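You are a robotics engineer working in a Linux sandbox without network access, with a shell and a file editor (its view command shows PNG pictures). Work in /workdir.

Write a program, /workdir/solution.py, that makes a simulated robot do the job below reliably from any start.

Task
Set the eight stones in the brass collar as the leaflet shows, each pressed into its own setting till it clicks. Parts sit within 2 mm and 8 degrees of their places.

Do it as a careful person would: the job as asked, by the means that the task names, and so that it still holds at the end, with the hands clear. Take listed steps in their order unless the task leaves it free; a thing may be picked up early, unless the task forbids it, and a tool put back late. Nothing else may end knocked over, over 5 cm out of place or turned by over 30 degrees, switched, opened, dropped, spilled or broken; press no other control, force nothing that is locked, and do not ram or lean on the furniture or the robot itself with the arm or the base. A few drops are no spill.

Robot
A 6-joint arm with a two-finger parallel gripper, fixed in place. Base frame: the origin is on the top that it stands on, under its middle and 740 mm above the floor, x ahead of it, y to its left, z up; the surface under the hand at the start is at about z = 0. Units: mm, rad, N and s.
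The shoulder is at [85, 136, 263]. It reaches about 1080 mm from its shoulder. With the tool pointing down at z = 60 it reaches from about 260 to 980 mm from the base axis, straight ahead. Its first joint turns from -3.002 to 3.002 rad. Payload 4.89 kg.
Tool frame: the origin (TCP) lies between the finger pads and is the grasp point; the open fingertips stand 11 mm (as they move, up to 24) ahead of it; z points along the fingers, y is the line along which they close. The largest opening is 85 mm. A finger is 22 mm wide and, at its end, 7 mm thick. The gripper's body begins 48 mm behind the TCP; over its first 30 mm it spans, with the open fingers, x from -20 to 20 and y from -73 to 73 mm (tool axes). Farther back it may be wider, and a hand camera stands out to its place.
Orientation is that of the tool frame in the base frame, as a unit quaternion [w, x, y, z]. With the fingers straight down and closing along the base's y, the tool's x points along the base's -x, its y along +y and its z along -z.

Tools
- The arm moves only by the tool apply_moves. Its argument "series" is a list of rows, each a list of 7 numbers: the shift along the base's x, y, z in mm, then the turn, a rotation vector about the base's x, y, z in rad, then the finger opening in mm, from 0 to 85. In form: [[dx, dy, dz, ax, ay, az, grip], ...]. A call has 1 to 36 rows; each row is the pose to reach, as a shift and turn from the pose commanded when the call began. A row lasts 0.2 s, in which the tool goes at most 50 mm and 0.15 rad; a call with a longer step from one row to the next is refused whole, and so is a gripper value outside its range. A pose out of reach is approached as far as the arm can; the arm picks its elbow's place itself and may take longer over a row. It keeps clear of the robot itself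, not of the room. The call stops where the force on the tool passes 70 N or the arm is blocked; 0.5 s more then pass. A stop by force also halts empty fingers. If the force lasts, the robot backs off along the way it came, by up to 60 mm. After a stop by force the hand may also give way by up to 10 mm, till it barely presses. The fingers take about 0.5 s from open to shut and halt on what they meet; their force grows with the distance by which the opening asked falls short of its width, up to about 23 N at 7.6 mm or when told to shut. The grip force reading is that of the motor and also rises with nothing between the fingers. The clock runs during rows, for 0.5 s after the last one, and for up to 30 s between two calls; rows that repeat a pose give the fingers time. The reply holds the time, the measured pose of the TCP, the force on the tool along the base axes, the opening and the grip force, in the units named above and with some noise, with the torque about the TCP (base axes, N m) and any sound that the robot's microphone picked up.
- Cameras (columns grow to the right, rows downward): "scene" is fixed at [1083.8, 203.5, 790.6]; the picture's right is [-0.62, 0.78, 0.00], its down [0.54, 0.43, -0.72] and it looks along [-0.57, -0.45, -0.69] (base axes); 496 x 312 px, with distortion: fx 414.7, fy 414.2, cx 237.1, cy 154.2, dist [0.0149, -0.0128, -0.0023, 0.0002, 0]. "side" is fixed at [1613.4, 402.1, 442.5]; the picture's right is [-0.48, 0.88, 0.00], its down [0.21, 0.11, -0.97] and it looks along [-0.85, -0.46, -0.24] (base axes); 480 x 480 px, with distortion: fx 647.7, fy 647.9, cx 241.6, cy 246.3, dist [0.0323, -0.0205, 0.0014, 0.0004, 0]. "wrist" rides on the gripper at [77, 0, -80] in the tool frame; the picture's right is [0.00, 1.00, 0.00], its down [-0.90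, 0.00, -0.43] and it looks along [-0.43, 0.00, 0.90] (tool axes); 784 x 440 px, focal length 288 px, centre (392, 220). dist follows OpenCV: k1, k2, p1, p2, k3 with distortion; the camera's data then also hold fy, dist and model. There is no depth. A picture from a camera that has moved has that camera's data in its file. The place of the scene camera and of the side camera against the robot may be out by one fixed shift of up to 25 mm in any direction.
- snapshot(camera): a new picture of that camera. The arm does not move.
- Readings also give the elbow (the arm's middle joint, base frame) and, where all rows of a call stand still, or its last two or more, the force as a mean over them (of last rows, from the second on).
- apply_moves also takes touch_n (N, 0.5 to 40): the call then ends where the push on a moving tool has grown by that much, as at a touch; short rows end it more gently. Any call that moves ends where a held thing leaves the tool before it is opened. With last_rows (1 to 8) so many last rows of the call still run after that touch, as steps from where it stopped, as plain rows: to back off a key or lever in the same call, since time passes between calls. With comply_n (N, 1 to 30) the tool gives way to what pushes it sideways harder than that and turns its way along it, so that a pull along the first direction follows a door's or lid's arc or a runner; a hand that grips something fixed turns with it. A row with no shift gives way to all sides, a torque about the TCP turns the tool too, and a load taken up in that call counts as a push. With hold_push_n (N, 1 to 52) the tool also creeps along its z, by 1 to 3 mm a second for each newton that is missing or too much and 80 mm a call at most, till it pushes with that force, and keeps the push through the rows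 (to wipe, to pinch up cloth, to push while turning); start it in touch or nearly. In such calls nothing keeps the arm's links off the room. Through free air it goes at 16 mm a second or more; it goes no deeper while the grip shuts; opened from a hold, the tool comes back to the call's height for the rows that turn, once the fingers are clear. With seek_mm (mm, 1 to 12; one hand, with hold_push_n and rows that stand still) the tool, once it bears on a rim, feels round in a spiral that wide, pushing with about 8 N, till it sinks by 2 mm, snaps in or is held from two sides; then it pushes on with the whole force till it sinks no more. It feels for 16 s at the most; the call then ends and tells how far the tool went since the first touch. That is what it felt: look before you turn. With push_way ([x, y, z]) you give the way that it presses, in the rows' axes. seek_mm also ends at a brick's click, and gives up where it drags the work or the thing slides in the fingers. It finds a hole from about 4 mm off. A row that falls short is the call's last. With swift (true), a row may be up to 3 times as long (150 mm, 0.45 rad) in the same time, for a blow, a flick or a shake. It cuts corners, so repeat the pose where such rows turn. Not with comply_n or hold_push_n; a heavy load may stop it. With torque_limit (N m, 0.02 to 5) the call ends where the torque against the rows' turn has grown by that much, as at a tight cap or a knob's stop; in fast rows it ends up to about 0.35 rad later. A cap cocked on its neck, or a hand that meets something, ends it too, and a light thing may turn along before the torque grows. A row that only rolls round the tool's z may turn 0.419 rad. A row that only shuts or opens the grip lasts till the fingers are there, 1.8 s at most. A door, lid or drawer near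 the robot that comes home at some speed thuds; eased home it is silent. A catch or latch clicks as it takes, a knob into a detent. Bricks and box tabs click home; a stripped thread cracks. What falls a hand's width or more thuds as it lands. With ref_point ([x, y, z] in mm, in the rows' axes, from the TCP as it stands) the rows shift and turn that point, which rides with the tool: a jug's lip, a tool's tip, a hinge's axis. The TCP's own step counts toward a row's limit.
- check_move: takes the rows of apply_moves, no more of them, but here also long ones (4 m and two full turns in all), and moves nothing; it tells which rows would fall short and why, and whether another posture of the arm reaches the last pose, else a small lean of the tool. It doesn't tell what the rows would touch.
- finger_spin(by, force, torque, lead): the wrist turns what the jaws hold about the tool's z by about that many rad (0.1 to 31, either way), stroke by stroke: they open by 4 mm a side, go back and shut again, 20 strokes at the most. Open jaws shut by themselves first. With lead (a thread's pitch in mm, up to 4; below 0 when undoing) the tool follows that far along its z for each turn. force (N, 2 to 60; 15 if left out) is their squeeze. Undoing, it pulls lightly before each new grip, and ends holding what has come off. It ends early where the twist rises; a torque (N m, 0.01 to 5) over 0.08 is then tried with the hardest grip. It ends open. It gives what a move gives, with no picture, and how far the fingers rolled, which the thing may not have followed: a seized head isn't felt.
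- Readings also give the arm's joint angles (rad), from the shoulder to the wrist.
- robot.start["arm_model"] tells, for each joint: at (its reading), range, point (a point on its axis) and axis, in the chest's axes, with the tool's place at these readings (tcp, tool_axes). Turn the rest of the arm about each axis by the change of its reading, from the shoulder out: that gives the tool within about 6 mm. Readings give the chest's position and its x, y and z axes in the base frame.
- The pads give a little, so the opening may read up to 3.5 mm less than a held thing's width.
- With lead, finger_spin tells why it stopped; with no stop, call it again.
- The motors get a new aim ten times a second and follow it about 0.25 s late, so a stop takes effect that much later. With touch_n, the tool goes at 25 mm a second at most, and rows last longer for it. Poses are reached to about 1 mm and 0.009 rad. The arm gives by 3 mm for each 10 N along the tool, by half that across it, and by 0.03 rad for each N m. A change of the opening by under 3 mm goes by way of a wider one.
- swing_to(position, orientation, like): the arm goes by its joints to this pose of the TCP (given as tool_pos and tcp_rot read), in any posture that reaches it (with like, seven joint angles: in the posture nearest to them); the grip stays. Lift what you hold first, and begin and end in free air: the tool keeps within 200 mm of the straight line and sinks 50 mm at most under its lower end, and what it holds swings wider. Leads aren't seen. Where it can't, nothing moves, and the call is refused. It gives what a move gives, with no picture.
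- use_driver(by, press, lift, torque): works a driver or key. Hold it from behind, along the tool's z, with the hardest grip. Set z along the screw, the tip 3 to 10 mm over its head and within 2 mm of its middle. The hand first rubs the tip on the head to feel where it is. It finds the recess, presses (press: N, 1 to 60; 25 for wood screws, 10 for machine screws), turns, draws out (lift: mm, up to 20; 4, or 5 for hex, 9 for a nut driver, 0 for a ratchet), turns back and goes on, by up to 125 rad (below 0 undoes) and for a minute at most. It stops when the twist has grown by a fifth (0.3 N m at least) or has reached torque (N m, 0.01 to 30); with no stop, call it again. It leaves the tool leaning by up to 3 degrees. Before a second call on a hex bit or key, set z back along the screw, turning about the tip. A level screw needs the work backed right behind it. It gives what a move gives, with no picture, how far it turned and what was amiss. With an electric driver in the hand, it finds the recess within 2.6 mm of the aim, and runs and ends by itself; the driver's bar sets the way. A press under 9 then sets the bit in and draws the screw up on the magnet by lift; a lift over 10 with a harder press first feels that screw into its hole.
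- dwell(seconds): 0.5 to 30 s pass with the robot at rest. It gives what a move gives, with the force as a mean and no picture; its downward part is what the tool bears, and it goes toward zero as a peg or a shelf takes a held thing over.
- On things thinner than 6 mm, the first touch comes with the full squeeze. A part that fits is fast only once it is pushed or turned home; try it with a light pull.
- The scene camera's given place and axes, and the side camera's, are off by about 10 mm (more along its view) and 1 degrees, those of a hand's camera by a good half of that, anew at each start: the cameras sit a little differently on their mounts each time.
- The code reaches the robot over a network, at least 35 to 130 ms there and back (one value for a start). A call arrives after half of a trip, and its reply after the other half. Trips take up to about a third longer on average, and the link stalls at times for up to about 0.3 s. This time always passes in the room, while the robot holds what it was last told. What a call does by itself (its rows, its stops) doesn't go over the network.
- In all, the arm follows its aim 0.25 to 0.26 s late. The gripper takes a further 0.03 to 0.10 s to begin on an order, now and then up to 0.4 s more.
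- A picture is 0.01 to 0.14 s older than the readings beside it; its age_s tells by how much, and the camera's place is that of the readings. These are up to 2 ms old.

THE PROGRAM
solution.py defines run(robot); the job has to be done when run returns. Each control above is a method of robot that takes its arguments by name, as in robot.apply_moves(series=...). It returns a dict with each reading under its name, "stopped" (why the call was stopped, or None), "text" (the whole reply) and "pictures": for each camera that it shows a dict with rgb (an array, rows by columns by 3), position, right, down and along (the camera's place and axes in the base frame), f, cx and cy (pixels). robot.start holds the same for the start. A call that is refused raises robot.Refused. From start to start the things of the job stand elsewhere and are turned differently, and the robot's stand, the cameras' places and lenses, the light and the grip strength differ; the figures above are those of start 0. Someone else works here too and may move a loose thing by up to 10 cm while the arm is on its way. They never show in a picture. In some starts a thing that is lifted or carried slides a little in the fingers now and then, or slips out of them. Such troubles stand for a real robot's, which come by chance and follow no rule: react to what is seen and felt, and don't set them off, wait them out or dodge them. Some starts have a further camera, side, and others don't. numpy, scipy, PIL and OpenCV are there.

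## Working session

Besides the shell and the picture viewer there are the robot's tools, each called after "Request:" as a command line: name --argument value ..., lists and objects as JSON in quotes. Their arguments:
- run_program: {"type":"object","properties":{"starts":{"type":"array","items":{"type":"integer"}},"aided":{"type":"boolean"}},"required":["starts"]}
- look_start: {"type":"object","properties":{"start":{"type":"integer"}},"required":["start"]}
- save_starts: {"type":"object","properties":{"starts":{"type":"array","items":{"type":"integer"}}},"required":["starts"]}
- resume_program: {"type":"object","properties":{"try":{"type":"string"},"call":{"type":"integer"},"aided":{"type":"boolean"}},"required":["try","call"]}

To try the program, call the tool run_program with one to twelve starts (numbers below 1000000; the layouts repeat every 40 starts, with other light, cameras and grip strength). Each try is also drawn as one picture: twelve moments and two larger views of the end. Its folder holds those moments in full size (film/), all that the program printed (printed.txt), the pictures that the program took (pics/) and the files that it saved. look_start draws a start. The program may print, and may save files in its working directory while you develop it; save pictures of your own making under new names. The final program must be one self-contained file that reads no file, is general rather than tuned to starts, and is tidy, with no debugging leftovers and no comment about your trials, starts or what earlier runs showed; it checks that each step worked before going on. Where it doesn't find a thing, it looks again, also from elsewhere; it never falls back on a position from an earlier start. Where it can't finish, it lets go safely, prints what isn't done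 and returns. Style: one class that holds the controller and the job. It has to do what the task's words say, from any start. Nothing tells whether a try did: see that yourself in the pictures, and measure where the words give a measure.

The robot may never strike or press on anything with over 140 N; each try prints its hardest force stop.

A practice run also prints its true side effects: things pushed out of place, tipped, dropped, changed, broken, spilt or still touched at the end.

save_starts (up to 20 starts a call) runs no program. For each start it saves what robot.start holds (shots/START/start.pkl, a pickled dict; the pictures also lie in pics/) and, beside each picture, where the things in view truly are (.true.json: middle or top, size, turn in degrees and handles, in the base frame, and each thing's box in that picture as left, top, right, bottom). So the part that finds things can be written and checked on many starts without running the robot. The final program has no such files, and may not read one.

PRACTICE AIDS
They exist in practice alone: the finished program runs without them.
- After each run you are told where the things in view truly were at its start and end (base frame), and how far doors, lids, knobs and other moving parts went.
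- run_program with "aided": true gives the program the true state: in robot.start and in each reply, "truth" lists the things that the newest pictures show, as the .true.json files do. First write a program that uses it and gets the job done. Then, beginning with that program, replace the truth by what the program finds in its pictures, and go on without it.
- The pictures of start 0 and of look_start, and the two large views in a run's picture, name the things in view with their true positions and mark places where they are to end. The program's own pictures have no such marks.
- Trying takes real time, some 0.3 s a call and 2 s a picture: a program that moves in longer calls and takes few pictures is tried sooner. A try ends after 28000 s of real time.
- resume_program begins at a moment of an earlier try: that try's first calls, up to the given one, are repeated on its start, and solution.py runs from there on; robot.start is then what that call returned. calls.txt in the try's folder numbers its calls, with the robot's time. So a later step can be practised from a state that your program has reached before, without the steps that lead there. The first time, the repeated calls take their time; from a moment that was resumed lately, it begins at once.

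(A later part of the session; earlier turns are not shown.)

View /workdir/dev/leaf40.png

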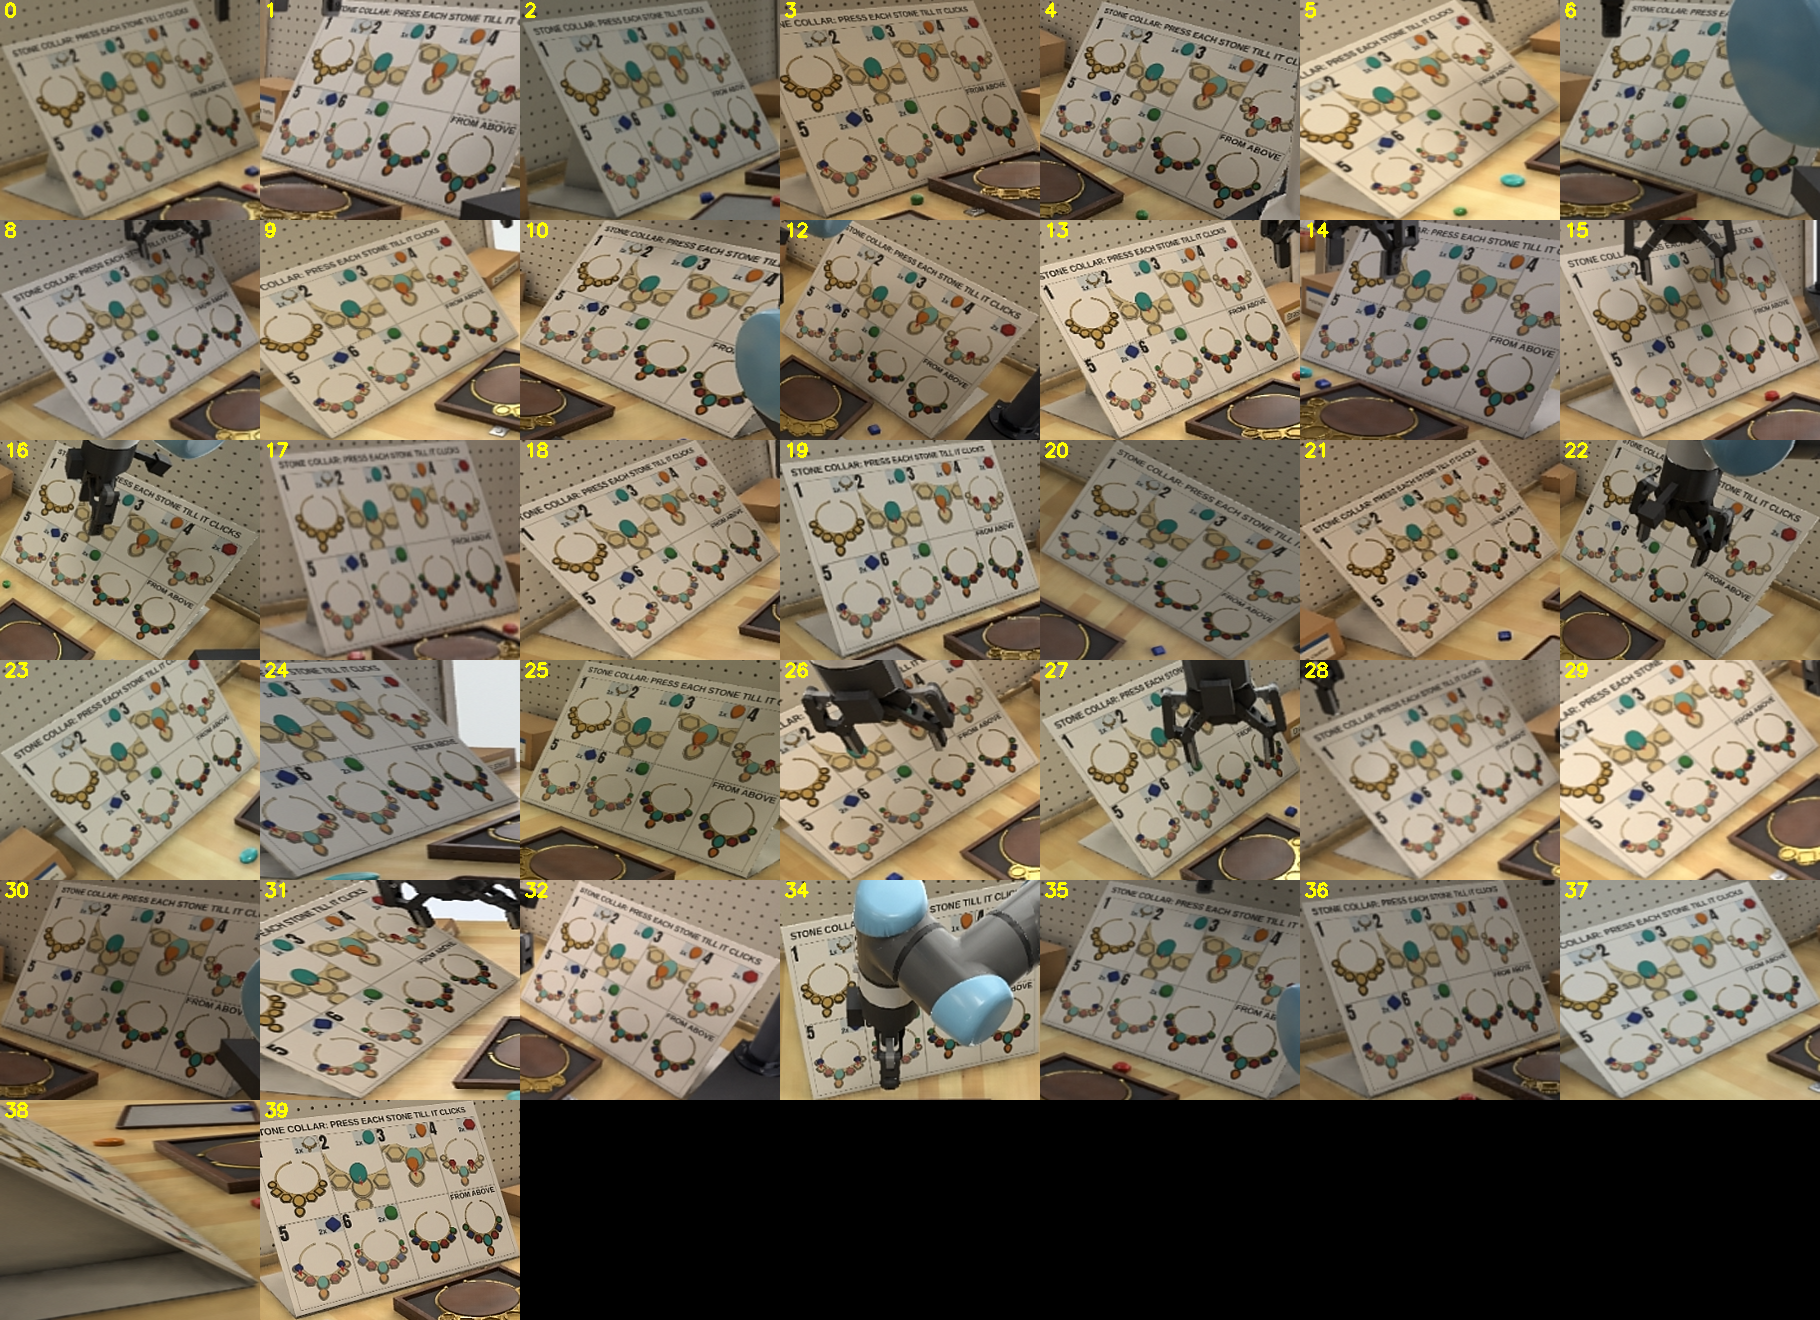

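Request:
run_program --starts '[1012,1015,1016,1018,1020,1021,1023,1024,1025,1026,1027,1029]'

```text
start 1012: the program ran to its end; ended at 411 s after 433 calls; force stops 0; side effects: none; picture: runs/048_start1012/film.png
truly, at the start (base frame, mm): oval turquoise stone middle [85.0, -779.0, 11.0], turned 110.0 degrees; teardrop amber stone middle [255.0, -404.0, 7.0], turned 127.0 degrees; six-sided coral stone middle [261.0, -504.0, 7.0], turned 87.0 degrees; six-sided coral stone middle [-10.0, -868.0, 7.0], turned 156.0 degrees; square lapis stone middle [156.0, -634.0, 7.0], turned -63.0 degrees; square lapis stone middle [26.0, -358.0, 7.0], turned 16.0 degrees; round jade stone middle [231.0, -658.0, 7.0], turned -121.0 degrees; round jade stone middle [246.0, -249.0, 7.0], turned -50.0 degrees; brass collar middle [98.0, -500.0, 17.0], turned 90.0 degrees; stone tray middle [110.0, -240.0, 5.0], turned 90.0 degrees; leaflet middle [-150.0, -461.0, 133.0], turned 83.0 degrees; stone tray middle [104.0, -761.0, 5.0], turned 88.0 degrees
truly, at the end (base frame, mm): oval turquoise stone middle [145.0, -500.0, 23.0], turned 89.0 degrees; teardrop amber stone middle [188.0, -500.0, 23.0], turned 89.0 degrees; six-sided coral stone middle [132.0, -537.0, 23.0], turned 89.0 degrees; six-sided coral stone middle [133.0, -463.0, 23.0], turned -90.0 degrees; square lapis stone middle [109.0, -564.0, 23.0], turned 90.0 degrees; square lapis stone middle [109.0, -436.0, 23.0], turned 91.0 degrees; round jade stone middle [80.0, -575.0, 23.0], turned -111.0 degrees; round jade stone middle [80.0, -424.0, 23.0], turned -107.0 degrees; brass collar middle [99.0, -500.0, 17.0], turned 90.0 degrees; leaflet middle [-150.0, -461.0, 133.0],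 turned 83.0 degrees; stone tray middle [104.0, -761.0, 5.0], turned 88.0 degrees; stone tray middle [110.0, -240.0, 5.0], turned 90.0 degrees
All eight stones are set.

start 1015: the program ran to its end; ended at 372 s after 405 calls; force stops 0; side effects: none; picture: runs/048_start1015/film.png
truly, at the start (base frame, mm): oval turquoise stone middle [478.0, -417.0, 7.0], turned -106.0 degrees; teardrop amber stone middle [447.0, 20.0, 7.0], turned -162.0 degrees; six-sided coral stone middle [241.0, -329.0, 7.0], turned 1.0 degrees; six-sided coral stone middle [467.0, -559.0, 7.0], turned -10.0 degrees; square lapis stone middle [661.0, -356.0, 7.0], turned -123.0 degrees; square lapis stone middle [406.0, -33.0, 7.0], turned -105.0 degrees; round jade stone middle [662.0, -498.0, 11.0], turned 82.0 degrees; round jade stone middle [404.0, -105.0, 7.0], turned 140.0 degrees; brass collar middle [423.0, -284.0, 17.0], turned 135.0 degrees
truly, at the end (base frame, mm): oval turquoise stone middle [456.0, -251.0, 23.0], turned -45.0 degrees; teardrop amber stone middle [487.0, -221.0, 23.0], turned 135.0 degrees; six-sided coral stone middle [473.0, -286.0, 23.0], turned 14.0 degrees; six-sided coral stone middle [421.0, -233.0, 23.0], turned 14.0 degrees; square lapis stone middle [385.0, -231.0, 23.0], turned -135.0 degrees; square lapis stone middle [475.0, -322.0, 23.0], turned -135.0 degrees; round jade stone middle [357.0, -243.0, 23.0], turned -54.0 degrees; round jade stone middle [463.0, -350.0, 23.0], turned -126.0 degrees; brass collar middle [423.0, -283.0, 17.0], turned 135.0 degrees; stone tray middle [248.0, -92.0, 5.0], turned 135.0 degrees; stone tray middle [615.0, -459.0, 5.0], turned 135.0 degrees; leaflet middle [146.0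, -439.0, 133.0], turned 132.0 degrees
All eight stones are set.

start 1016: the program ran to its end; ended at 443 s after 466 calls; force stops 0; side effects: none; picture: runs/048_start1016/film.png
truly, at the start (base frame, mm): oval turquoise stone middle [632.0, -286.0, 7.0], turned 158.0 degrees; teardrop amber stone middle [344.0, -69.0, 11.0], turned -140.0 degrees; six-sided coral stone middle [601.0, -163.0, 7.0], turned 82.0 degrees; six-sided coral stone middle [750.0, -452.0, 11.0], turned 73.0 degrees; square lapis stone middle [557.0, -512.0, 7.0], turned 87.0 degrees; square lapis stone middle [265.0, -237.0, 7.0], turned 3.0 degrees; round jade stone middle [454.0, -464.0, 7.0], turned 73.0 degrees; round jade stone middle [525.0, -74.0, 7.0], turned -85.0 degrees; brass collar middle [458.0, -249.0, 17.0], turned 135.0 degrees; stone tray middle [732.0, -392.0, 5.0], turned 102.0 degrees; stone tray middle [276.0, -42.0, 5.0], turned 128.0 degrees
truly, at the end (base frame, mm): oval turquoise stone middle [491.0, -216.0, 23.0], turned 135.0 degrees; teardrop amber stone middle [522.0, -185.0, 23.0], turned 135.0 degrees; six-sided coral stone middle [508.0, -251.0, 23.0], turned 15.0 degrees; six-sided coral stone middle [456.0, -198.0, 23.0], turned 134.0 degrees; square lapis stone middle [510.0, -287.0, 23.0], turned -135.0 degrees; square lapis stone middle [420.0, -195.0, 23.0], turned -45.0 degrees; round jade stone middle [498.0, -315.0, 23.0], turned 73.0 degrees; round jade stone middle [392.0, -208.0, 23.0], turned -171.0 degrees; brass collar middle [458.0, -248.0, 17.0], turned 135.0 degrees; stone tray middle [276.0, -42.0, 5.0], turned 128.0 degrees; leaflet middle [249.0, -468.0, 133.0], turned 134.0 degrees; stone tray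 middle [732.0, -392.0, 5.0], turned 102.0 degrees
All eight stones are set.

start 1018: the program ran to its end; ended at 439 s after 456 calls; force stops 0; side effects: none; picture: runs/048_start1018/film.png
truly, at the start (base frame, mm): oval turquoise stone middle [-20.0, -824.0, 11.0], turned 8.0 degrees; teardrop amber stone middle [-12.0, -277.0, 7.0], turned 88.0 degrees; six-sided coral stone middle [281.0, -387.0, 7.0], turned -123.0 degrees; six-sided coral stone middle [188.0, -825.0, 7.0], turned 173.0 degrees; square lapis stone middle [164.0, -669.0, 7.0], turned 126.0 degrees; square lapis stone middle [112.0, -343.0, 7.0], turned -123.0 degrees; round jade stone middle [302.0, -541.0, 7.0], turned -58.0 degrees; round jade stone middle [162.0, -358.0, 7.0], turned 168.0 degrees; brass collar middle [98.0, -500.0, 17.0], turned 90.0 degrees; stone tray middle [110.0, -240.0, 5.0], turned 90.0 degrees
truly, at the end (base frame, mm): oval turquoise stone middle [144.0, -500.0, 23.0], turned 91.0 degrees; teardrop amber stone middle [187.0, -500.0, 23.0], turned 92.0 degrees; six-sided coral stone middle [132.0, -537.0, 23.0], turned 150.0 degrees; six-sided coral stone middle [132.0, -463.0, 23.0], turned 150.0 degrees; square lapis stone middle [108.0, -564.0, 23.0], turned 180.0 degrees; square lapis stone middle [108.0, -436.0, 23.0], turned -90.0 degrees; round jade stone middle [79.0, -425.0, 23.0], turned -145.0 degrees; round jade stone middle [79.0, -575.0, 23.0], turned -103.0 degrees; brass collar middle [98.0, -500.0, 17.0], turned 90.0 degrees; stone tray middle [110.0, -240.0, 5.0], turned 90.0 degrees; leaflet middle [-218.0, -515.0, 133.0], turned 87.0 degrees; stone tray middle [36.0, -792.0, 5.0], turned 90.0 degrees
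All eight stones are set.

start 1020: the program ran to its end; ended at 410 s after 452 calls; force stops 0; side effects: none; picture: runs/048_start1020/film.png
truly, at the start (base frame, mm): oval turquoise stone middle [513.0, -93.0, 7.0], turned 118.0 degrees; teardrop amber stone middle [223.0, -147.0, 7.0], turned -63.0 degrees; six-sided coral stone middle [295.0, -341.0, 7.0], turned -170.0 degrees; six-sided coral stone middle [811.0, -255.0, 7.0], turned -2.0 degrees; square lapis stone middle [837.0, -412.0, 7.0], turned 123.0 degrees; square lapis stone middle [290.0, -443.0, 7.0], turned -80.0 degrees; round jade stone middle [724.0, -348.0, 11.0], turned 47.0 degrees; round jade stone middle [404.0, -142.0, 7.0], turned -86.0 degrees; brass collar middle [450.0, -302.0, 17.0], turned 180.0 degrees; stone tray middle [675.0, -295.0, 5.0], turned -167.0 degrees
truly, at the end (base frame, mm): oval turquoise stone middle [450.0, -256.0, 23.0], turned 180.0 degrees; teardrop amber stone middle [450.0, -213.0, 23.0], turned -178.0 degrees; six-sided coral stone middle [413.0, -268.0, 23.0], turned 0.0 degrees; six-sided coral stone middle [488.0, -268.0, 23.0], turned 180.0 degrees; square lapis stone middle [515.0, -291.0, 23.0], turned -90.0 degrees; square lapis stone middle [387.0, -292.0, 23.0], turned 180.0 degrees; round jade stone middle [375.0, -321.0, 23.0], turned -75.0 degrees; round jade stone middle [526.0, -320.0, 23.0], turned -72.0 degrees; brass collar middle [451.0, -302.0, 17.0], turned -180.0 degrees; stone tray middle [675.0, -295.0, 5.0], turned -167.0 degrees; stone tray middle [190.0, -290.0, 5.0], turned 180.0 degrees; leaflet middle [384.0, -608.0, 133.0], turned 176.0 degrees
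Trouble: the jade stone is no longer where it was
All eight stones are set.

start 1021: the program ran to its end; ended at 435 s after 490 calls; force stops 0; side effects: none; picture: runs/048_start1021/film.png
truly, at the start (base frame, mm): oval turquoise stone middle [510.0, -405.0, 7.0], turned 32.0 degrees; teardrop amber stone middle [392.0, -30.0, 7.0], turned -155.0 degrees; six-sided coral stone middle [176.0, -268.0, 7.0], turned 157.0 degrees; six-sided coral stone middle [610.0, -137.0, 7.0], turned -121.0 degrees; square lapis stone middle [484.0, -522.0, 7.0], turned -140.0 degrees; square lapis stone middle [288.0, -151.0, 11.0], turned -5.0 degrees; round jade stone middle [724.0, -542.0, 7.0], turned -175.0 degrees; round jade stone middle [433.0, -83.0, 7.0], turned -90.0 degrees; stone tray middle [248.0, -92.0, 5.0], turned 135.0 degrees; brass collar middle [423.0, -284.0, 17.0], turned 135.0 degrees
truly, at the end (base frame, mm): oval turquoise stone middle [456.0, -251.0, 23.0], turned 134.0 degrees; teardrop amber stone middle [487.0, -220.0, 23.0], turned 134.0 degrees; six-sided coral stone middle [421.0, -233.0, 23.0], turned -45.0 degrees; six-sided coral stone middle [474.0, -286.0, 23.0], turned -107.0 degrees; square lapis stone middle [476.0, -322.0, 23.0], turned 134.0 degrees; square lapis stone middle [386.0, -231.0, 23.0], turned -135.0 degrees; round jade stone middle [463.0, -350.0, 23.0], turned -73.0 degrees; round jade stone middle [357.0, -243.0, 23.0], turned 169.0 degrees; brass collar middle [423.0, -283.0, 17.0], turned 135.0 degrees; stone tray middle [615.0, -459.0, 5.0], turned 135.0 degrees; stone tray middle [247.0, -92.0, 5.0], turned 135.0 degrees; leaflet middle [290.0, -584.0, 133.0], turned 136.0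 degrees
Trouble: stopped in row 10: the held thing left the tool
Trouble: stopped in row 1: the held thing left the tool
All eight stones are set.

start 1023: the program ran to its end; ended at 371 s after 390 calls; force stops 0; side effects: none; picture: runs/048_start1023/film.png
truly, at the start (base frame, mm): oval turquoise stone middle [662.0, -303.0, 7.0], turned -105.0 degrees; teardrop amber stone middle [406.0, -24.0, 7.0], turned -4.0 degrees; six-sided coral stone middle [289.0, -359.0, 7.0], turned 143.0 degrees; six-sided coral stone middle [741.0, -194.0, 11.0], turned 160.0 degrees; square lapis stone middle [758.0, -311.0, 7.0], turned 93.0 degrees; square lapis stone middle [305.0, -303.0, 11.0], turned 127.0 degrees; round jade stone middle [852.0, -123.0, 11.0], turned -38.0 degrees; round jade stone middle [436.0, -404.0, 7.0], turned 104.0 degrees; brass collar middle [500.0, -252.0, 17.0], turned 180.0 degrees; leaflet middle [617.0, -555.0, 133.0], turned 173.0 degrees; stone tray middle [258.0, -241.0, 5.0], turned 178.0 degrees
truly, at the end (base frame, mm): oval turquoise stone middle [501.0, -205.0, 23.0], turned -180.0 degrees; teardrop amber stone middle [501.0, -162.0, 23.0], turned -179.0 degrees; six-sided coral stone middle [463.0, -217.0, 23.0], turned -61.0 degrees; six-sided coral stone middle [538.0, -217.0, 23.0], turned 179.0 degrees; square lapis stone middle [564.0, -241.0, 23.0], turned 180.0 degrees; square lapis stone middle [436.0, -241.0, 23.0], turned 90.0 degrees; round jade stone middle [425.0, -270.0, 23.0], turned 112.0 degrees; round jade stone middle [576.0, -270.0, 23.0], turned 128.0 degrees; brass collar middle [500.0, -251.0, 17.0], turned 180.0 degrees; stone tray middle [258.0, -241.0, 5.0],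 turned 178.0 degrees; leaflet middle [617.0, -555.0, 133.0], turned 173.0 degrees; stone tray middle [795.0, -164.0, 5.0], turned 171.0 degrees
All eight stones are set.

start 1024: the program ran to its end; ended at 329 s after 372 calls; force stops 0; side effects: none; picture: runs/048_start1024/film.png
truly, at the start (base frame, mm): oval turquoise stone middle [771.0, 158.0, 7.0], turned 98.0 degrees; teardrop amber stone middle [453.0, -31.0, 7.0], turned 33.0 degrees; six-sided coral stone middle [447.0, -160.0, 7.0], turned 175.0 degrees; six-sided coral stone middle [563.0, 329.0, 7.0], turned 62.0 degrees; square lapis stone middle [827.0, 381.0, 7.0], turned 83.0 degrees; square lapis stone middle [325.0, 189.0, 7.0], turned 135.0 degrees; round jade stone middle [781.0, 432.0, 7.0], turned -41.0 degrees; round jade stone middle [505.0, -80.0, 7.0], turned -60.0 degrees; brass collar middle [532.0, 104.0, 17.0], turned -135.0 degrees; leaflet middle [720.0, -94.0, 133.0], turned -135.0 degrees; stone tray middle [339.0, -71.0, 5.0], turned -135.0 degrees; stone tray middle [707.0, 297.0, 5.0], turned -135.0 degrees
truly, at the end (base frame, mm): oval turquoise stone middle [498.0, 138.0, 23.0], turned -135.0 degrees; teardrop amber stone middle [468.0, 168.0, 23.0], turned -134.0 degrees; six-sided coral stone middle [533.0, 155.0, 23.0], turned -16.0 degrees; six-sided coral stone middle [481.0, 102.0, 23.0], turned 165.0 degrees; square lapis stone middle [478.0, 67.0, 23.0], turned 46.0 degrees; square lapis stone middle [569.0, 157.0, 23.0], turned 135.0 degrees; round jade stone middle [491.0, 38.0, 23.0], turned -153.0 degrees; round jade stone middle [598.0, 145.0, 23.0], turned 36.0 degrees; brass collar middle [531.0, 105.0, 17.0],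 turned -135.0 degrees; leaflet middle [720.0, -94.0, 133.0], turned -135.0 degrees; stone tray middle [339.0, -71.0, 5.0], turned -135.0 degrees; stone tray middle [707.0, 297.0, 5.0], turned -135.0 degrees
All eight stones are set.

start 1025: the program ran to its end; ended at 389 s after 406 calls; force stops 0; side effects: none; picture: runs/048_start1025/film.png
truly, at the start (base frame, mm): oval turquoise stone middle [50.0, -883.0, 7.0], turned 41.0 degrees; teardrop amber stone middle [82.0, -350.0, 7.0], turned -82.0 degrees; six-sided coral stone middle [317.0, -243.0, 7.0], turned 66.0 degrees; six-sided coral stone middle [178.0, -806.0, 11.0], turned -80.0 degrees; square lapis stone middle [46.0, -759.0, 7.0], turned -177.0 degrees; square lapis stone middle [269.0, -341.0, 7.0], turned -158.0 degrees; round jade stone middle [142.0, -673.0, 11.0], turned -69.0 degrees; round jade stone middle [124.0, -292.0, 11.0], turned -143.0 degrees; brass collar middle [148.0, -500.0, 17.0], turned 90.0 degrees; stone tray middle [125.0, -222.0, 5.0], turned 86.0 degrees; leaflet middle [-137.0, -549.0, 133.0], turned 93.0 degrees
truly, at the end (base frame, mm): oval turquoise stone middle [194.0, -500.0, 23.0], turned 90.0 degrees; teardrop amber stone middle [237.0, -500.0, 23.0], turned 91.0 degrees; six-sided coral stone middle [181.0, -537.0, 23.0], turned -30.0 degrees; six-sided coral stone middle [181.0, -463.0, 23.0], turned -30.0 degrees; square lapis stone middle [158.0, -564.0, 23.0], turned 0.0 degrees; square lapis stone middle [158.0, -436.0, 23.0], turned 90.0 degrees; round jade stone middle [129.0, -425.0, 23.0], turned -70.0 degrees; round jade stone middle [128.0, -575.0, 23.0], turned -61.0 degrees; brass collar middle [147.0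, -500.0, 17.0], turned 90.0 degrees; stone tray middle [173.0, -748.0, 5.0], turned 85.0 degrees; leaflet middle [-137.0, -549.0, 133.0], turned 93.0 degrees; stone tray middle [125.0, -222.0, 5.0], turned 86.0 degrees
All eight stones are set.

start 1026: the program ran to its end; ended at 442 s after 499 calls; force stops 0; side effects: none; picture: runs/048_start1026/film.png
truly, at the start (base frame, mm): oval turquoise stone middle [591.0, -376.0, 11.0], turned 64.0 degrees; teardrop amber stone middle [565.0, -35.0, 7.0], turned -2.0 degrees; six-sided coral stone middle [432.0, 95.0, 7.0], turned 84.0 degrees; six-sided coral stone middle [769.0, -270.0, 7.0], turned -61.0 degrees; square lapis stone middle [491.0, -511.0, 7.0], turned -84.0 degrees; square lapis stone middle [266.0, -237.0, 7.0], turned -176.0 degrees; round jade stone middle [635.0, -460.0, 11.0], turned 36.0 degrees; round jade stone middle [264.0, -153.0, 11.0], turned 167.0 degrees; leaflet middle [271.0, -500.0, 133.0], turned 135.0 degrees; brass collar middle [458.0, -249.0, 17.0], turned 135.0 degrees; stone tray middle [649.0, -408.0, 5.0], turned 129.0 degrees; stone tray middle [239.0, -83.0, 5.0], turned 130.0 degrees
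truly, at the end (base frame, mm): oval turquoise stone middle [492.0, -215.0, 23.0], turned -45.0 degrees; teardrop amber stone middle [522.0, -185.0, 23.0], turned 135.0 degrees; six-sided coral stone middle [456.0, -198.0, 23.0], turned -165.0 degrees; six-sided coral stone middle [509.0, -250.0, 23.0], turned -165.0 degrees; square lapis stone middle [512.0, -286.0, 23.0], turned 45.0 degrees; square lapis stone middle [421.0, -196.0, 23.0], turned 45.0 degrees; round jade stone middle [392.0, -209.0, 23.0], turned -33.0 degrees; round jade stone middle [499.0, -315.0, 23.0], turned -68.0 degrees; brass collar middle [459.0, -248.0, 17.0], turned 135.0 degrees; stone tray middle [649.0, -408.0, 5.0], turned 129.0 degrees; leaflet middle [271.0, -500.0, 133.0], turned 135.0 degrees; stone tray middle [239.0, -83.0, 5.0], turned 130.0 degrees
Trouble: stopped in row 4: the held thing left the tool
Trouble: stopped in row 10: the held thing left the tool
Trouble: stopped in row 1: the held thing left the tool
All eight stones are set.

start 1027: the simulator could not run this start; take another

start 1029: the program ran to its end; ended at 420 s after 451 calls; force stops 0; side effects: none; picture: runs/048_start1029/film.png
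truly, at the start (base frame, mm): oval turquoise stone middle [221.0, -660.0, 7.0], turned 157.0 degrees; teardrop amber stone middle [38.0, -350.0, 7.0], turned -69.0 degrees; six-sided coral stone middle [364.0, -256.0, 7.0], turned 42.0 degrees; six-sided coral stone middle [186.0, -918.0, 7.0], turned 92.0 degrees; square lapis stone middle [362.0, -745.0, 7.0], turned -61.0 degrees; square lapis stone middle [190.0, -361.0, 7.0], turned -138.0 degrees; round jade stone middle [238.0, -813.0, 7.0], turned 135.0 degrees; round jade stone middle [139.0, -248.0, 11.0], turned 29.0 degrees; leaflet middle [-123.0, -536.0, 133.0], turned 94.0 degrees; brass collar middle [147.0, -500.0, 17.0], turned 90.0 degrees; stone tray middle [125.0, -746.0, 5.0], turned 87.0 degrees
truly, at the end (base frame, mm): oval turquoise stone middle [195.0, -500.0, 23.0], turned -90.0 degrees; teardrop amber stone middle [238.0, -500.0, 23.0], turned 90.0 degrees; six-sided coral stone middle [183.0, -537.0, 23.0], turned -90.0 degrees; six-sided coral stone middle [183.0, -463.0, 23.0], turned 31.0 degrees; square lapis stone middle [159.0, -436.0, 23.0], turned -90.0 degrees; square lapis stone middle [159.0, -564.0, 23.0], turned -89.0 degrees; round jade stone middle [130.0, -425.0, 23.0], turned 25.0 degrees; round jade stone middle [130.0, -575.0, 23.0], turned 120.0 degrees; brass collar middle [149.0, -500.0, 17.0], turned 90.0 degrees; leaflet middle [-123.0, -536.0, 133.0], turned 94.0 degrees; stone tray middle [125.0, -746.0, 5.0], turned 87.0 degrees; stone tray middle [98.0, -214.0, 5.0], turned 100.0 degrees
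All eight stones are set.
```

Request:
run_program --starts '[1067,1030,1031,1032,1035,1036,1038,1039,1044,1084,1077,1054]'

```text
start 1067: the program ran to its end; ended at 408 s after 426 calls; force stops 0; side effects: none; picture: runs/049_start1067/film.png
truly, at the start (base frame, mm): oval turquoise stone middle [447.0, -534.0, 7.0], turned -146.0 degrees; teardrop amber stone middle [313.0, -34.0, 7.0], turned -154.0 degrees; six-sided coral stone middle [501.0, -102.0, 7.0], turned -149.0 degrees; six-sided coral stone middle [652.0, -278.0, 7.0], turned 100.0 degrees; square lapis stone middle [460.0, -473.0, 7.0], turned -19.0 degrees; square lapis stone middle [207.0, -288.0, 7.0], turned -77.0 degrees; round jade stone middle [608.0, -347.0, 7.0], turned -84.0 degrees; round jade stone middle [271.0, -173.0, 11.0], turned -151.0 degrees; leaflet middle [149.0, -467.0, 133.0], turned 140.0 degrees; brass collar middle [387.0, -320.0, 17.0], turned 135.0 degrees; stone tray middle [245.0, -162.0, 5.0], turned 135.0 degrees; pack of brass sheet middle [-170.0, -269.0, 25.0], turned 138.0 degrees
truly, at the end (base frame, mm): oval turquoise stone middle [420.0, -287.0, 23.0], turned 134.0 degrees; teardrop amber stone middle [450.0, -256.0, 23.0], turned 135.0 degrees; six-sided coral stone middle [437.0, -322.0, 23.0], turned 134.0 degrees; six-sided coral stone middle [384.0, -269.0, 23.0], turned 134.0 degrees; square lapis stone middle [439.0, -358.0, 23.0], turned -45.0 degrees; square lapis stone middle [349.0, -267.0, 23.0], turned -135.0 degrees; round jade stone middle [427.0, -386.0, 23.0], turned -67.0 degrees; round jade stone middle [320.0, -280.0, 23.0], turned 83.0 degrees; brass collar middle [387.0, -320.0, 17.0], turned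 135.0 degrees; stone tray middle [245.0, -162.0, 5.0], turned 135.0 degrees; leaflet middle [149.0, -467.0, 133.0], turned 140.0 degrees; stone tray middle [580.0, -495.0, 5.0], turned 135.0 degrees
All eight stones are set.

start 1030: the program ran to its end; ended at 496 s after 555 calls; force stops 0; side effects: none; picture: runs/049_start1030/film.png
truly, at the start (base frame, mm): oval turquoise stone middle [503.0, -478.0, 7.0], turned -117.0 degrees; teardrop amber stone middle [357.0, -106.0, 7.0], turned -100.0 degrees; six-sided coral stone middle [479.0, 45.0, 7.0], turned 56.0 degrees; six-sided coral stone middle [510.0, -393.0, 7.0], turned 99.0 degrees; square lapis stone middle [551.0, -349.0, 9.0], turned -101.0 degrees; square lapis stone middle [284.0, -84.0, 11.0], turned 163.0 degrees; round jade stone middle [654.0, -254.0, 7.0], turned 126.0 degrees; round jade stone middle [314.0, -127.0, 7.0], turned 128.0 degrees; leaflet middle [217.0, -434.0, 133.0], turned 136.0 degrees; brass collar middle [458.0, -249.0, 17.0], turned 135.0 degrees; stone tray middle [651.0, -424.0, 5.0], turned 135.0 degrees
truly, at the end (base frame, mm): oval turquoise stone middle [491.0, -216.0, 23.0], turned -45.0 degrees; teardrop amber stone middle [522.0, -185.0, 23.0], turned 136.0 degrees; six-sided coral stone middle [456.0, -198.0, 23.0], turned 135.0 degrees; six-sided coral stone middle [509.0, -251.0, 23.0], turned 74.0 degrees; square lapis stone middle [511.0, -287.0, 23.0], turned 135.0 degrees; square lapis stone middle [421.0, -196.0, 23.0], turned 45.0 degrees; round jade stone middle [392.0, -208.0, 23.0], turned 32.0 degrees; round jade stone middle [498.0, -315.0, 23.0], turned 169.0 degrees; brass collar middle [458.0, -249.0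, 17.0], turned 135.0 degrees; stone tray middle [651.0, -424.0, 5.0], turned 135.0 degrees; leaflet middle [217.0, -434.0, 133.0], turned 136.0 degrees; stone tray middle [251.0, -26.0, 5.0], turned 136.0 degrees
Trouble: stopped in row 5: the held thing left the tool
Trouble: stopped in row 14: the held thing left the tool
Trouble: stopped in row 11: the held thing left the tool
All eight stones are set.

start 1031: the program ran to its end; ended at 430 s after 450 calls; force stops 0; side effects: none; picture: runs/049_start1031/film.png
truly, at the start (base frame, mm): oval turquoise stone middle [632.0, -196.0, 7.0], turned -52.0 degrees; teardrop amber stone middle [263.0, -216.0, 11.0], turned 135.0 degrees; six-sided coral stone middle [329.0, 62.0, 7.0], turned 73.0 degrees; six-sided coral stone middle [726.0, -132.0, 11.0], turned -180.0 degrees; square lapis stone middle [791.0, 91.0, 7.0], turned -110.0 degrees; square lapis stone middle [182.0, -36.0, 7.0], turned 84.0 degrees; round jade stone middle [788.0, -93.0, 11.0], turned 119.0 degrees; round jade stone middle [229.0, -77.0, 7.0], turned -75.0 degrees; leaflet middle [417.0, -427.0, 133.0], turned 171.0 degrees; brass collar middle [500.0, -152.0, 17.0], turned 180.0 degrees; stone tray middle [205.0, -164.0, 5.0], turned -176.0 degrees
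truly, at the end (base frame, mm): oval turquoise stone middle [500.0, -105.0, 23.0], turned 1.0 degrees; teardrop amber stone middle [500.0, -62.0, 23.0], turned -180.0 degrees; six-sided coral stone middle [462.0, -117.0, 23.0], turned 121.0 degrees; six-sided coral stone middle [537.0, -117.0, 23.0], turned -1.0 degrees; square lapis stone middle [436.0, -141.0, 23.0], turned -179.0 degrees; square lapis stone middle [564.0, -141.0, 23.0], turned 90.0 degrees; round jade stone middle [424.0, -170.0, 23.0], turned -126.0 degrees; round jade stone middle [575.0, -170.0, 23.0], turned -36.0 degrees; brass collar middle [500.0, -151.0, 17.0], turned -180.0 degrees; leaflet middle [417.0, -427.0, 133.0], turned 171.0 degrees; stone tray middle [787.0, -150.0, 5.0], turned -165.0 degrees; stone tray middle [205.0, -166.0, 5.0], turned -176.0 degrees
All eight stones are set.

start 1032: the program ran to its end; ended at 380 s after 412 calls; force stops 0; side effects: none; picture: runs/049_start1032/film.png
truly, at the start (base frame, mm): oval turquoise stone middle [322.0, -610.0, 7.0], turned 73.0 degrees; teardrop amber stone middle [312.0, -414.0, 7.0], turned -156.0 degrees; six-sided coral stone middle [181.0, -368.0, 7.0], turned -93.0 degrees; six-sided coral stone middle [302.0, -547.0, 7.0], turned 58.0 degrees; square lapis stone middle [114.0, -892.0, 7.0], turned 95.0 degrees; square lapis stone middle [298.0, -285.0, 7.0], turned -9.0 degrees; round jade stone middle [123.0, -643.0, 7.0], turned -23.0 degrees; round jade stone middle [311.0, -479.0, 7.0], turned -11.0 degrees; brass collar middle [148.0, -500.0, 17.0], turned 90.0 degrees; stone tray middle [160.0, -760.0, 5.0], turned 90.0 degrees
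truly, at the end (base frame, mm): oval turquoise stone middle [195.0, -500.0, 23.0], turned 89.0 degrees; teardrop amber stone middle [238.0, -500.0, 23.0], turned 89.0 degrees; six-sided coral stone middle [182.0, -462.0, 23.0], turned -91.0 degrees; six-sided coral stone middle [182.0, -537.0, 23.0], turned 149.0 degrees; square lapis stone middle [158.0, -563.0, 23.0], turned 89.0 degrees; square lapis stone middle [159.0, -435.0, 23.0], turned -90.0 degrees; round jade stone middle [130.0, -424.0, 23.0], turned -50.0 degrees; round jade stone middle [129.0, -575.0, 23.0], turned 79.0 degrees; brass collar middle [148.0, -499.0, 17.0], turned 90.0 degrees; leaflet middle [-113.0, -439.0, 133.0], turned 84.0 degrees; stone tray middle [160.0, -760.0, 5.0], turned 90.0 degrees; stone tray middle [160.0, -240.0, 5.0], turned 90.0 degrees
All eight stones are set.

start 1035: the program ran to its end; ended at 407 s after 423 calls; force stops 0; side effects: none; picture: runs/049_start1035/film.png
truly, at the start (base frame, mm): oval turquoise stone middle [759.0, -410.0, 11.0], turned 48.0 degrees; teardrop amber stone middle [281.0, -111.0, 11.0], turned -171.0 degrees; six-sided coral stone middle [556.0, -74.0, 7.0], turned -126.0 degrees; six-sided coral stone middle [361.0, -383.0, 7.0], turned 180.0 degrees; square lapis stone middle [579.0, -387.0, 7.0], turned -154.0 degrees; square lapis stone middle [411.0, -94.0, 7.0], turned -126.0 degrees; round jade stone middle [571.0, -479.0, 7.0], turned -38.0 degrees; round jade stone middle [545.0, 58.0, 7.0], turned -118.0 degrees; brass collar middle [458.0, -249.0, 17.0], turned 135.0 degrees
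truly, at the end (base frame, mm): oval turquoise stone middle [490.0, -216.0, 23.0], turned 133.0 degrees; teardrop amber stone middle [521.0, -186.0, 23.0], turned 134.0 degrees; six-sided coral stone middle [508.0, -252.0, 23.0], turned 134.0 degrees; six-sided coral stone middle [455.0, -199.0, 23.0], turned -166.0 degrees; square lapis stone middle [420.0, -196.0, 23.0], turned 135.0 degrees; square lapis stone middle [510.0, -287.0, 23.0], turned 45.0 degrees; round jade stone middle [391.0, -209.0, 23.0], turned -119.0 degrees; round jade stone middle [497.0, -316.0, 23.0], turned 17.0 degrees; brass collar middle [457.0, -249.0, 17.0], turned 135.0 degrees; stone tray middle [732.0, -365.0, 5.0], turned 145.0 degrees; stone tray middle [240.0, -79.0, 5.0], turned 128.0 degrees; leaflet middle [257.0, -499.0, 133.0], turned 135.0 degrees
All eight stones are set.

start 1036: the program ran to its end; ended at 461 s after 535 calls; force stops 0; side effects: none; picture: runs/049_start1036/film.png
truly, at the start (base frame, mm): oval turquoise stone middle [878.0, -352.0, 7.0], turned 61.0 degrees; teardrop amber stone middle [128.0, -338.0, 11.0], turned 161.0 degrees; six-sided coral stone middle [196.0, -317.0, 11.0], turned 64.0 degrees; six-sided coral stone middle [619.0, -354.0, 11.0], turned -77.0 degrees; square lapis stone middle [615.0, -154.0, 7.0], turned 7.0 degrees; square lapis stone middle [307.0, -369.0, 7.0], turned -95.0 degrees; round jade stone middle [684.0, -112.0, 7.0], turned -140.0 degrees; round jade stone middle [289.0, -83.0, 7.0], turned -141.0 degrees; brass collar middle [450.0, -302.0, 17.0], turned 180.0 degrees; leaflet middle [506.0, -579.0, 133.0], turned -177.0 degrees; stone tray middle [160.0, -302.0, 5.0], turned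 -174.0 degrees; stone tray middle [684.0, -301.0, 5.0], turned -180.0 degrees
truly, at the end (base frame, mm): oval turquoise stone middle [449.0, -256.0, 23.0], turned -179.0 degrees; teardrop amber stone middle [449.0, -213.0, 23.0], turned 180.0 degrees; six-sided coral stone middle [412.0, -268.0, 23.0], turned 121.0 degrees; six-sided coral stone middle [486.0, -268.0, 23.0], turned 59.0 degrees; square lapis stone middle [385.0, -292.0, 23.0], turned -90.0 degrees; square lapis stone middle [513.0, -292.0, 23.0], turned 180.0 degrees; round jade stone middle [524.0, -321.0, 23.0], turned -128.0 degrees; round jade stone middle [374.0, -321.0, 23.0], turned -120.0 degrees; brass collar middle [449.0, -302.0, 17.0], turned 180.0 degrees; stone tray middle [684.0, -301.0, 5.0], turned -180.0 degrees; leaflet middle [506.0, -579.0, 133.0], turned -177.0 degrees; stone tray middle [160.0, -302.0, 5.0], turned -174.0 degrees
Trouble: stopped in row 7: the held thing left the tool
Trouble: stopped in row 10: the held thing left the tool
All eight stones are set.

start 1038: the program ran to its end; ended at 375 s after 397 calls; force stops 0; side effects: none; picture: runs/049_start1038/film.png
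truly, at the start (base frame, mm): oval turquoise stone middle [437.0, -100.0, 7.0], turned 89.0 degrees; teardrop amber stone middle [454.0, -607.0, 7.0], turned 83.0 degrees; six-sided coral stone middle [71.0, -674.0, 7.0], turned -115.0 degrees; six-sided coral stone middle [412.0, -297.0, 7.0], turned 152.0 degrees; square lapis stone middle [353.0, -308.0, 7.0], turned -44.0 degrees; square lapis stone middle [274.0, -747.0, 11.0], turned -30.0 degrees; round jade stone middle [128.0, -342.0, 7.0], turned 56.0 degrees; round jade stone middle [216.0, -594.0, 7.0], turned -153.0 degrees; brass collar middle [303.0, -450.0, 17.0], turned -90.0 degrees; leaflet middle [576.0, -337.0, 133.0], turned -91.0 degrees; stone tray middle [290.0, -190.0, 5.0], turned -90.0 degrees
truly, at the end (base frame, mm): oval turquoise stone middle [256.0, -449.0, 23.0], turned -89.0 degrees; teardrop amber stone middle [213.0, -449.0, 23.0], turned -90.0 degrees; six-sided coral stone middle [269.0, -412.0, 23.0], turned -90.0 degrees; six-sided coral stone middle [269.0, -486.0, 23.0], turned -89.0 degrees; square lapis stone middle [293.0, -513.0, 23.0], turned 90.0 degrees; square lapis stone middle [292.0, -385.0, 23.0], turned -180.0 degrees; round jade stone middle [321.0, -374.0, 23.0], turned -13.0 degrees; round jade stone middle [322.0, -524.0, 23.0], turned 116.0 degrees; brass collar middle [303.0, -449.0, 17.0], turned -90.0 degrees; leaflet middle [576.0, -337.0, 133.0], turned -91.0 degrees; stone tray middle [290.0, -190.0, 5.0], turned -90.0 degrees; stone tray middle [334.0, -749.0, 5.0], turned -107.0 degrees
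All eight stones are set.

start 1039: the program ran to its end; ended at 418 s after 418 calls; force stops 0; side effects: none; picture: runs/049_start1039/film.png
truly, at the start (base frame, mm): oval turquoise stone middle [646.0, -83.0, 7.0], turned -101.0 degrees; teardrop amber stone middle [311.0, -274.0, 7.0], turned -45.0 degrees; six-sided coral stone middle [271.0, -402.0, 7.0], turned 150.0 degrees; six-sided coral stone middle [749.0, -266.0, 11.0], turned -64.0 degrees; square lapis stone middle [662.0, -430.0, 7.0], turned 160.0 degrees; square lapis stone middle [348.0, -106.0, 7.0], turned 109.0 degrees; round jade stone middle [656.0, -279.0, 11.0], turned -21.0 degrees; stone tray middle [190.0, -290.0, 5.0], turned 180.0 degrees; leaflet middle [466.0, -573.0, 133.0], turned 176.0 degrees; pack of brass sheet middle [20.0, -660.0, 25.0], turned -177.0 degrees; brass collar middle [450.0, -302.0, 17.0], turned 180.0 degrees
truly, at the end (base frame, mm): oval turquoise stone middle [450.0, -255.0, 23.0], turned 180.0 degrees; teardrop amber stone middle [450.0, -212.0, 23.0], turned -176.0 degrees; six-sided coral stone middle [413.0, -268.0, 23.0], turned -60.0 degrees; six-sided coral stone middle [488.0, -268.0, 23.0], turned -122.0 degrees; square lapis stone middle [514.0, -291.0, 23.0], turned -90.0 degrees; square lapis stone middle [386.0, -291.0, 23.0], turned -179.0 degrees; round jade stone middle [375.0, -320.0, 23.0], turned -132.0 degrees; round jade stone middle [526.0, -321.0, 23.0], turned 76.0 degrees; brass collar middle [450.0, -302.0, 17.0], turned 180.0 degrees; stone tray middle [710.0, -290.0, 5.0], turned 180.0 degrees; leaflet middle [466.0, -573.0, 133.0], turned 176.0 degrees; stone tray middle [190.0, -290.0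, 5.0], turned 180.0 degrees
All eight stones are set.

start 1044: the program ran to its end; ended at 440 s after 454 calls; force stops 0; side effects: none; picture: runs/049_start1044/film.png
truly, at the start (base frame, mm): oval turquoise stone middle [-3.0, -647.0, 7.0], turned -159.0 degrees; teardrop amber stone middle [132.0, -354.0, 7.0], turned -23.0 degrees; six-sided coral stone middle [295.0, -473.0, 7.0], turned -178.0 degrees; six-sided coral stone middle [149.0, -641.0, 7.0], turned 156.0 degrees; square lapis stone middle [107.0, -840.0, 11.0], turned 94.0 degrees; square lapis stone middle [238.0, -358.0, 7.0], turned 2.0 degrees; round jade stone middle [-9.0, -774.0, 7.0], turned 168.0 degrees; round jade stone middle [-19.0, -349.0, 7.0], turned 158.0 degrees
truly, at the end (base frame, mm): oval turquoise stone middle [145.0, -500.0, 23.0], turned -91.0 degrees; teardrop amber stone middle [188.0, -501.0, 23.0], turned 89.0 degrees; six-sided coral stone middle [132.0, -538.0, 23.0], turned 90.0 degrees; six-sided coral stone middle [133.0, -463.0, 23.0], turned 149.0 degrees; square lapis stone middle [109.0, -436.0, 23.0], turned 0.0 degrees; square lapis stone middle [109.0, -564.0, 23.0], turned -180.0 degrees; round jade stone middle [80.0, -425.0, 23.0], turned 52.0 degrees; round jade stone middle [80.0, -576.0, 23.0], turned -176.0 degrees; brass collar middle [99.0, -500.0, 17.0], turned 90.0 degrees; leaflet middle [-185.0, -451.0, 133.0], turned 98.0 degrees; stone tray middle [136.0, -785.0, 5.0], turned 69.0 degrees; stone tray middle [110.0, -240.0, 5.0], turned 90.0 degrees
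All eight stones are set.

start 1084: the program ran to its end; ended at 393 s after 431 calls; force stops 0; side effects: none; picture: runs/049_start1084/film.png
truly, at the start (base frame, mm): oval turquoise stone middle [-3.0, -647.0, 7.0], turned -159.0 degrees; teardrop amber stone middle [132.0, -354.0, 7.0], turned -23.0 degrees; six-sided coral stone middle [295.0, -473.0, 7.0], turned -178.0 degrees; six-sided coral stone middle [149.0, -641.0, 7.0], turned 156.0 degrees; square lapis stone middle [107.0, -840.0, 11.0], turned 94.0 degrees; square lapis stone middle [238.0, -358.0, 7.0], turned 2.0 degrees; round jade stone middle [-9.0, -774.0, 7.0], turned 168.0 degrees; round jade stone middle [-19.0, -349.0, 7.0], turned 158.0 degrees; brass collar middle [98.0, -500.0, 17.0], turned 90.0 degrees; stone tray middle [110.0, -240.0, 5.0], turned 90.0 degrees; stone tray middle [136.0, -785.0, 5.0], turned 69.0 degrees
truly, at the end (base frame, mm): oval turquoise stone middle [144.0, -501.0, 23.0], turned 90.0 degrees; teardrop amber stone middle [187.0, -501.0, 23.0], turned 90.0 degrees; six-sided coral stone middle [131.0, -538.0, 23.0], turned 90.0 degrees; six-sided coral stone middle [131.0, -463.0, 23.0], turned 30.0 degrees; square lapis stone middle [107.0, -565.0, 23.0], turned 91.0 degrees; square lapis stone middle [107.0, -437.0, 23.0], turned -90.0 degrees; round jade stone middle [78.0, -425.0, 23.0], turned 128.0 degrees; round jade stone middle [78.0, -576.0, 23.0], turned -162.0 degrees; brass collar middle [97.0, -501.0, 17.0], turned 90.0 degrees; leaflet middle [-185.0, -451.0, 133.0], turned 98.0 degrees; stone tray middle [110.0, -240.0, 5.0], turned 90.0 degrees; stone tray middle [136.0, -785.0, 5.0], turned 69.0 degrees
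All eight stones are set.

start 1077: the program ran to its end; ended at 3348 s after 3583 calls; force stops 1, the hardest at 70 N; side effects: none; picture: runs/049_start1077/film.png
truly, at the start (base frame, mm): oval turquoise stone middle [165.0, -732.0, 11.0], turned 73.0 degrees; teardrop amber stone middle [349.0, -174.0, 7.0], turned -45.0 degrees; six-sided coral stone middle [355.0, -495.0, 7.0], turned 140.0 degrees; six-sided coral stone middle [231.0, -656.0, 7.0], turned 67.0 degrees; square lapis stone middle [158.0, -826.0, 11.0], turned -62.0 degrees; square lapis stone middle [-57.0, -323.0, 7.0], turned 35.0 degrees; round jade stone middle [171.0, -866.0, 11.0], turned 104.0 degrees; round jade stone middle [370.0, -395.0, 7.0], turned 131.0 degrees; brass collar middle [147.0, -500.0, 17.0], turned 90.0 degrees; stone tray middle [160.0, -240.0, 5.0], turned 90.0 degrees
truly, at the end (base frame, mm): oval turquoise stone middle [70.0, -482.0, 30.0], turned 158.0 degrees; teardrop amber stone middle [87.0, -442.0, 29.0], turned 158.0 degrees; six-sided coral stone middle [181.0, -539.0, 21.0], turned -29.0 degrees; six-sided coral stone middle [231.0, -656.0, 7.0], turned 67.0 degrees; square lapis stone middle [163.0, -431.0, 21.0], turned -91.0 degrees; square lapis stone middle [-57.0, -323.0, 7.0], turned 35.0 degrees; round jade stone middle [118.0, -501.0, 29.0], turned -136.0 degrees; round jade stone middle [139.0, -435.0, 23.0], turned 39.0 degrees; brass collar middle [52.0, -525.0, 25.0], turned 157.0 degrees; leaflet middle [-153.0, -598.0, 133.0], turned 87.0 degrees; stone tray middle [160.0, -240.0, 5.0], turned 90.0 degrees; stone tray middle [172.0, -793.0, 5.0], turned 107.0 degrees
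left the tool
Trouble: the grip on the coral stone failed
Trouble: the grip on the coral stone failed
Trouble while getting the hand free: stopped in row 2: the held thing left the tool
Trouble: the grip on the coral stone failed
Trouble: stopped in row 3: the held thing left the tool
Trouble: the fingers met something beside the coral stone
Trouble: the coral stone is no longer where it was
Trouble: the grip on the coral stone failed
Trouble: the coral stone did not click
Trouble: the coral stone did not click
Trouble: the coral stone did not click
Trouble: the coral stone did not click
Trouble: the coral stone did not click
Trouble: the coral stone did not click
Trouble: the coral stone did not click
Trouble: the coral stone did not click
Trouble: the coral stone did not click
Trouble: the coral stone did not click
Trouble: the coral stone did not click
Trouble: the lapis stone did not click
Trouble: the lapis stone did not click
Trouble: the lapis stone did not click
Trouble: the lapis stone did not click
Trouble: the lapis stone did not click
Trouble: the lapis stone did not click
Trouble: the lapis stone did not click
Trouble: the lapis stone did not click
Trouble: the grip on the lapis stone failed
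Trouble while getting the hand free: stopped in row 2: the held thing left the tool
Trouble: the lapis stone did not click
Trouble: the grip on the lapis stone failed
Trouble: the lapis stone did not click
Trouble: the lapis stone did not click
Trouble: the lapis stone did not click
Trouble: stopped in row 11: the held thing left the tool
Trouble: the grip on the lapis stone failed
Trouble: the grip on the lapis stone failed
Trouble: the lapis stone did not click
Trouble: the lapis stone did not click
Trouble: the lapis stone did not click
Trouble: the lapis stone did not click
Trouble: stopped in row 3: the held thing left the tool
Trouble: the jade stone is no longer where it was
Trouble: stopped in row 3: the force on the tool passed its limit at 70 N (the readings are from after the stop)
Trouble: the jade stone did not click
Trouble: the grip on the jade stone failed
Trouble: the grip on the jade stone failed
Trouble: stopped in row 16: the held thing left the tool
Trouble: the grip on the jade stone failed
Trouble: the fingers met something beside the jade stone
Trouble: the grip on the jade stone failed
Trouble: the fingers met something beside the jade stone
Trouble: the grip on the jade stone failed
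Not set: coral, coral, lapis, lapis, jade, jade

start 1054: the program ran to its end; ended at 385 s after 442 calls; force stops 0; side effects: none; picture: runs/049_start1054/film.png
truly, at the start (base frame, mm): oval turquoise stone middle [55.0, -709.0, 7.0], turned 18.0 degrees; teardrop amber stone middle [309.0, -358.0, 7.0], turned 45.0 degrees; six-sided coral stone middle [281.0, -261.0, 7.0], turned -97.0 degrees; six-sided coral stone middle [-19.0, -879.0, 7.0], turned -37.0 degrees; square lapis stone middle [61.0, -645.0, 7.0], turned -138.0 degrees; square lapis stone middle [147.0, -281.0, 11.0], turned 68.0 degrees; round jade stone middle [230.0, -657.0, 7.0], turned -46.0 degrees; round jade stone middle [57.0, -360.0, 7.0], turned 12.0 degrees
truly, at the end (base frame, mm): oval turquoise stone middle [195.0, -500.0, 23.0], turned 90.0 degrees; teardrop amber stone middle [238.0, -500.0, 23.0], turned 91.0 degrees; six-sided coral stone middle [183.0, -537.0, 23.0], turned -151.0 degrees; six-sided coral stone middle [183.0, -463.0, 23.0], turned 31.0 degrees; square lapis stone middle [159.0, -564.0, 23.0], turned -90.0 degrees; square lapis stone middle [159.0, -436.0, 23.0], turned 91.0 degrees; round jade stone middle [130.0, -424.0, 23.0], turned -152.0 degrees; round jade stone middle [130.0, -575.0, 23.0], turned 98.0 degrees; brass collar middle [149.0, -500.0, 17.0], turned 90.0 degrees; leaflet middle [-103.0, -568.0, 133.0], turned 95.0 degrees; stone tray middle [160.0, -760.0, 5.0], turned 90.0 degrees; stone tray middle [152.0, -214.0, 5.0], turned 71.0 degrees
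All eight stones are set.
```

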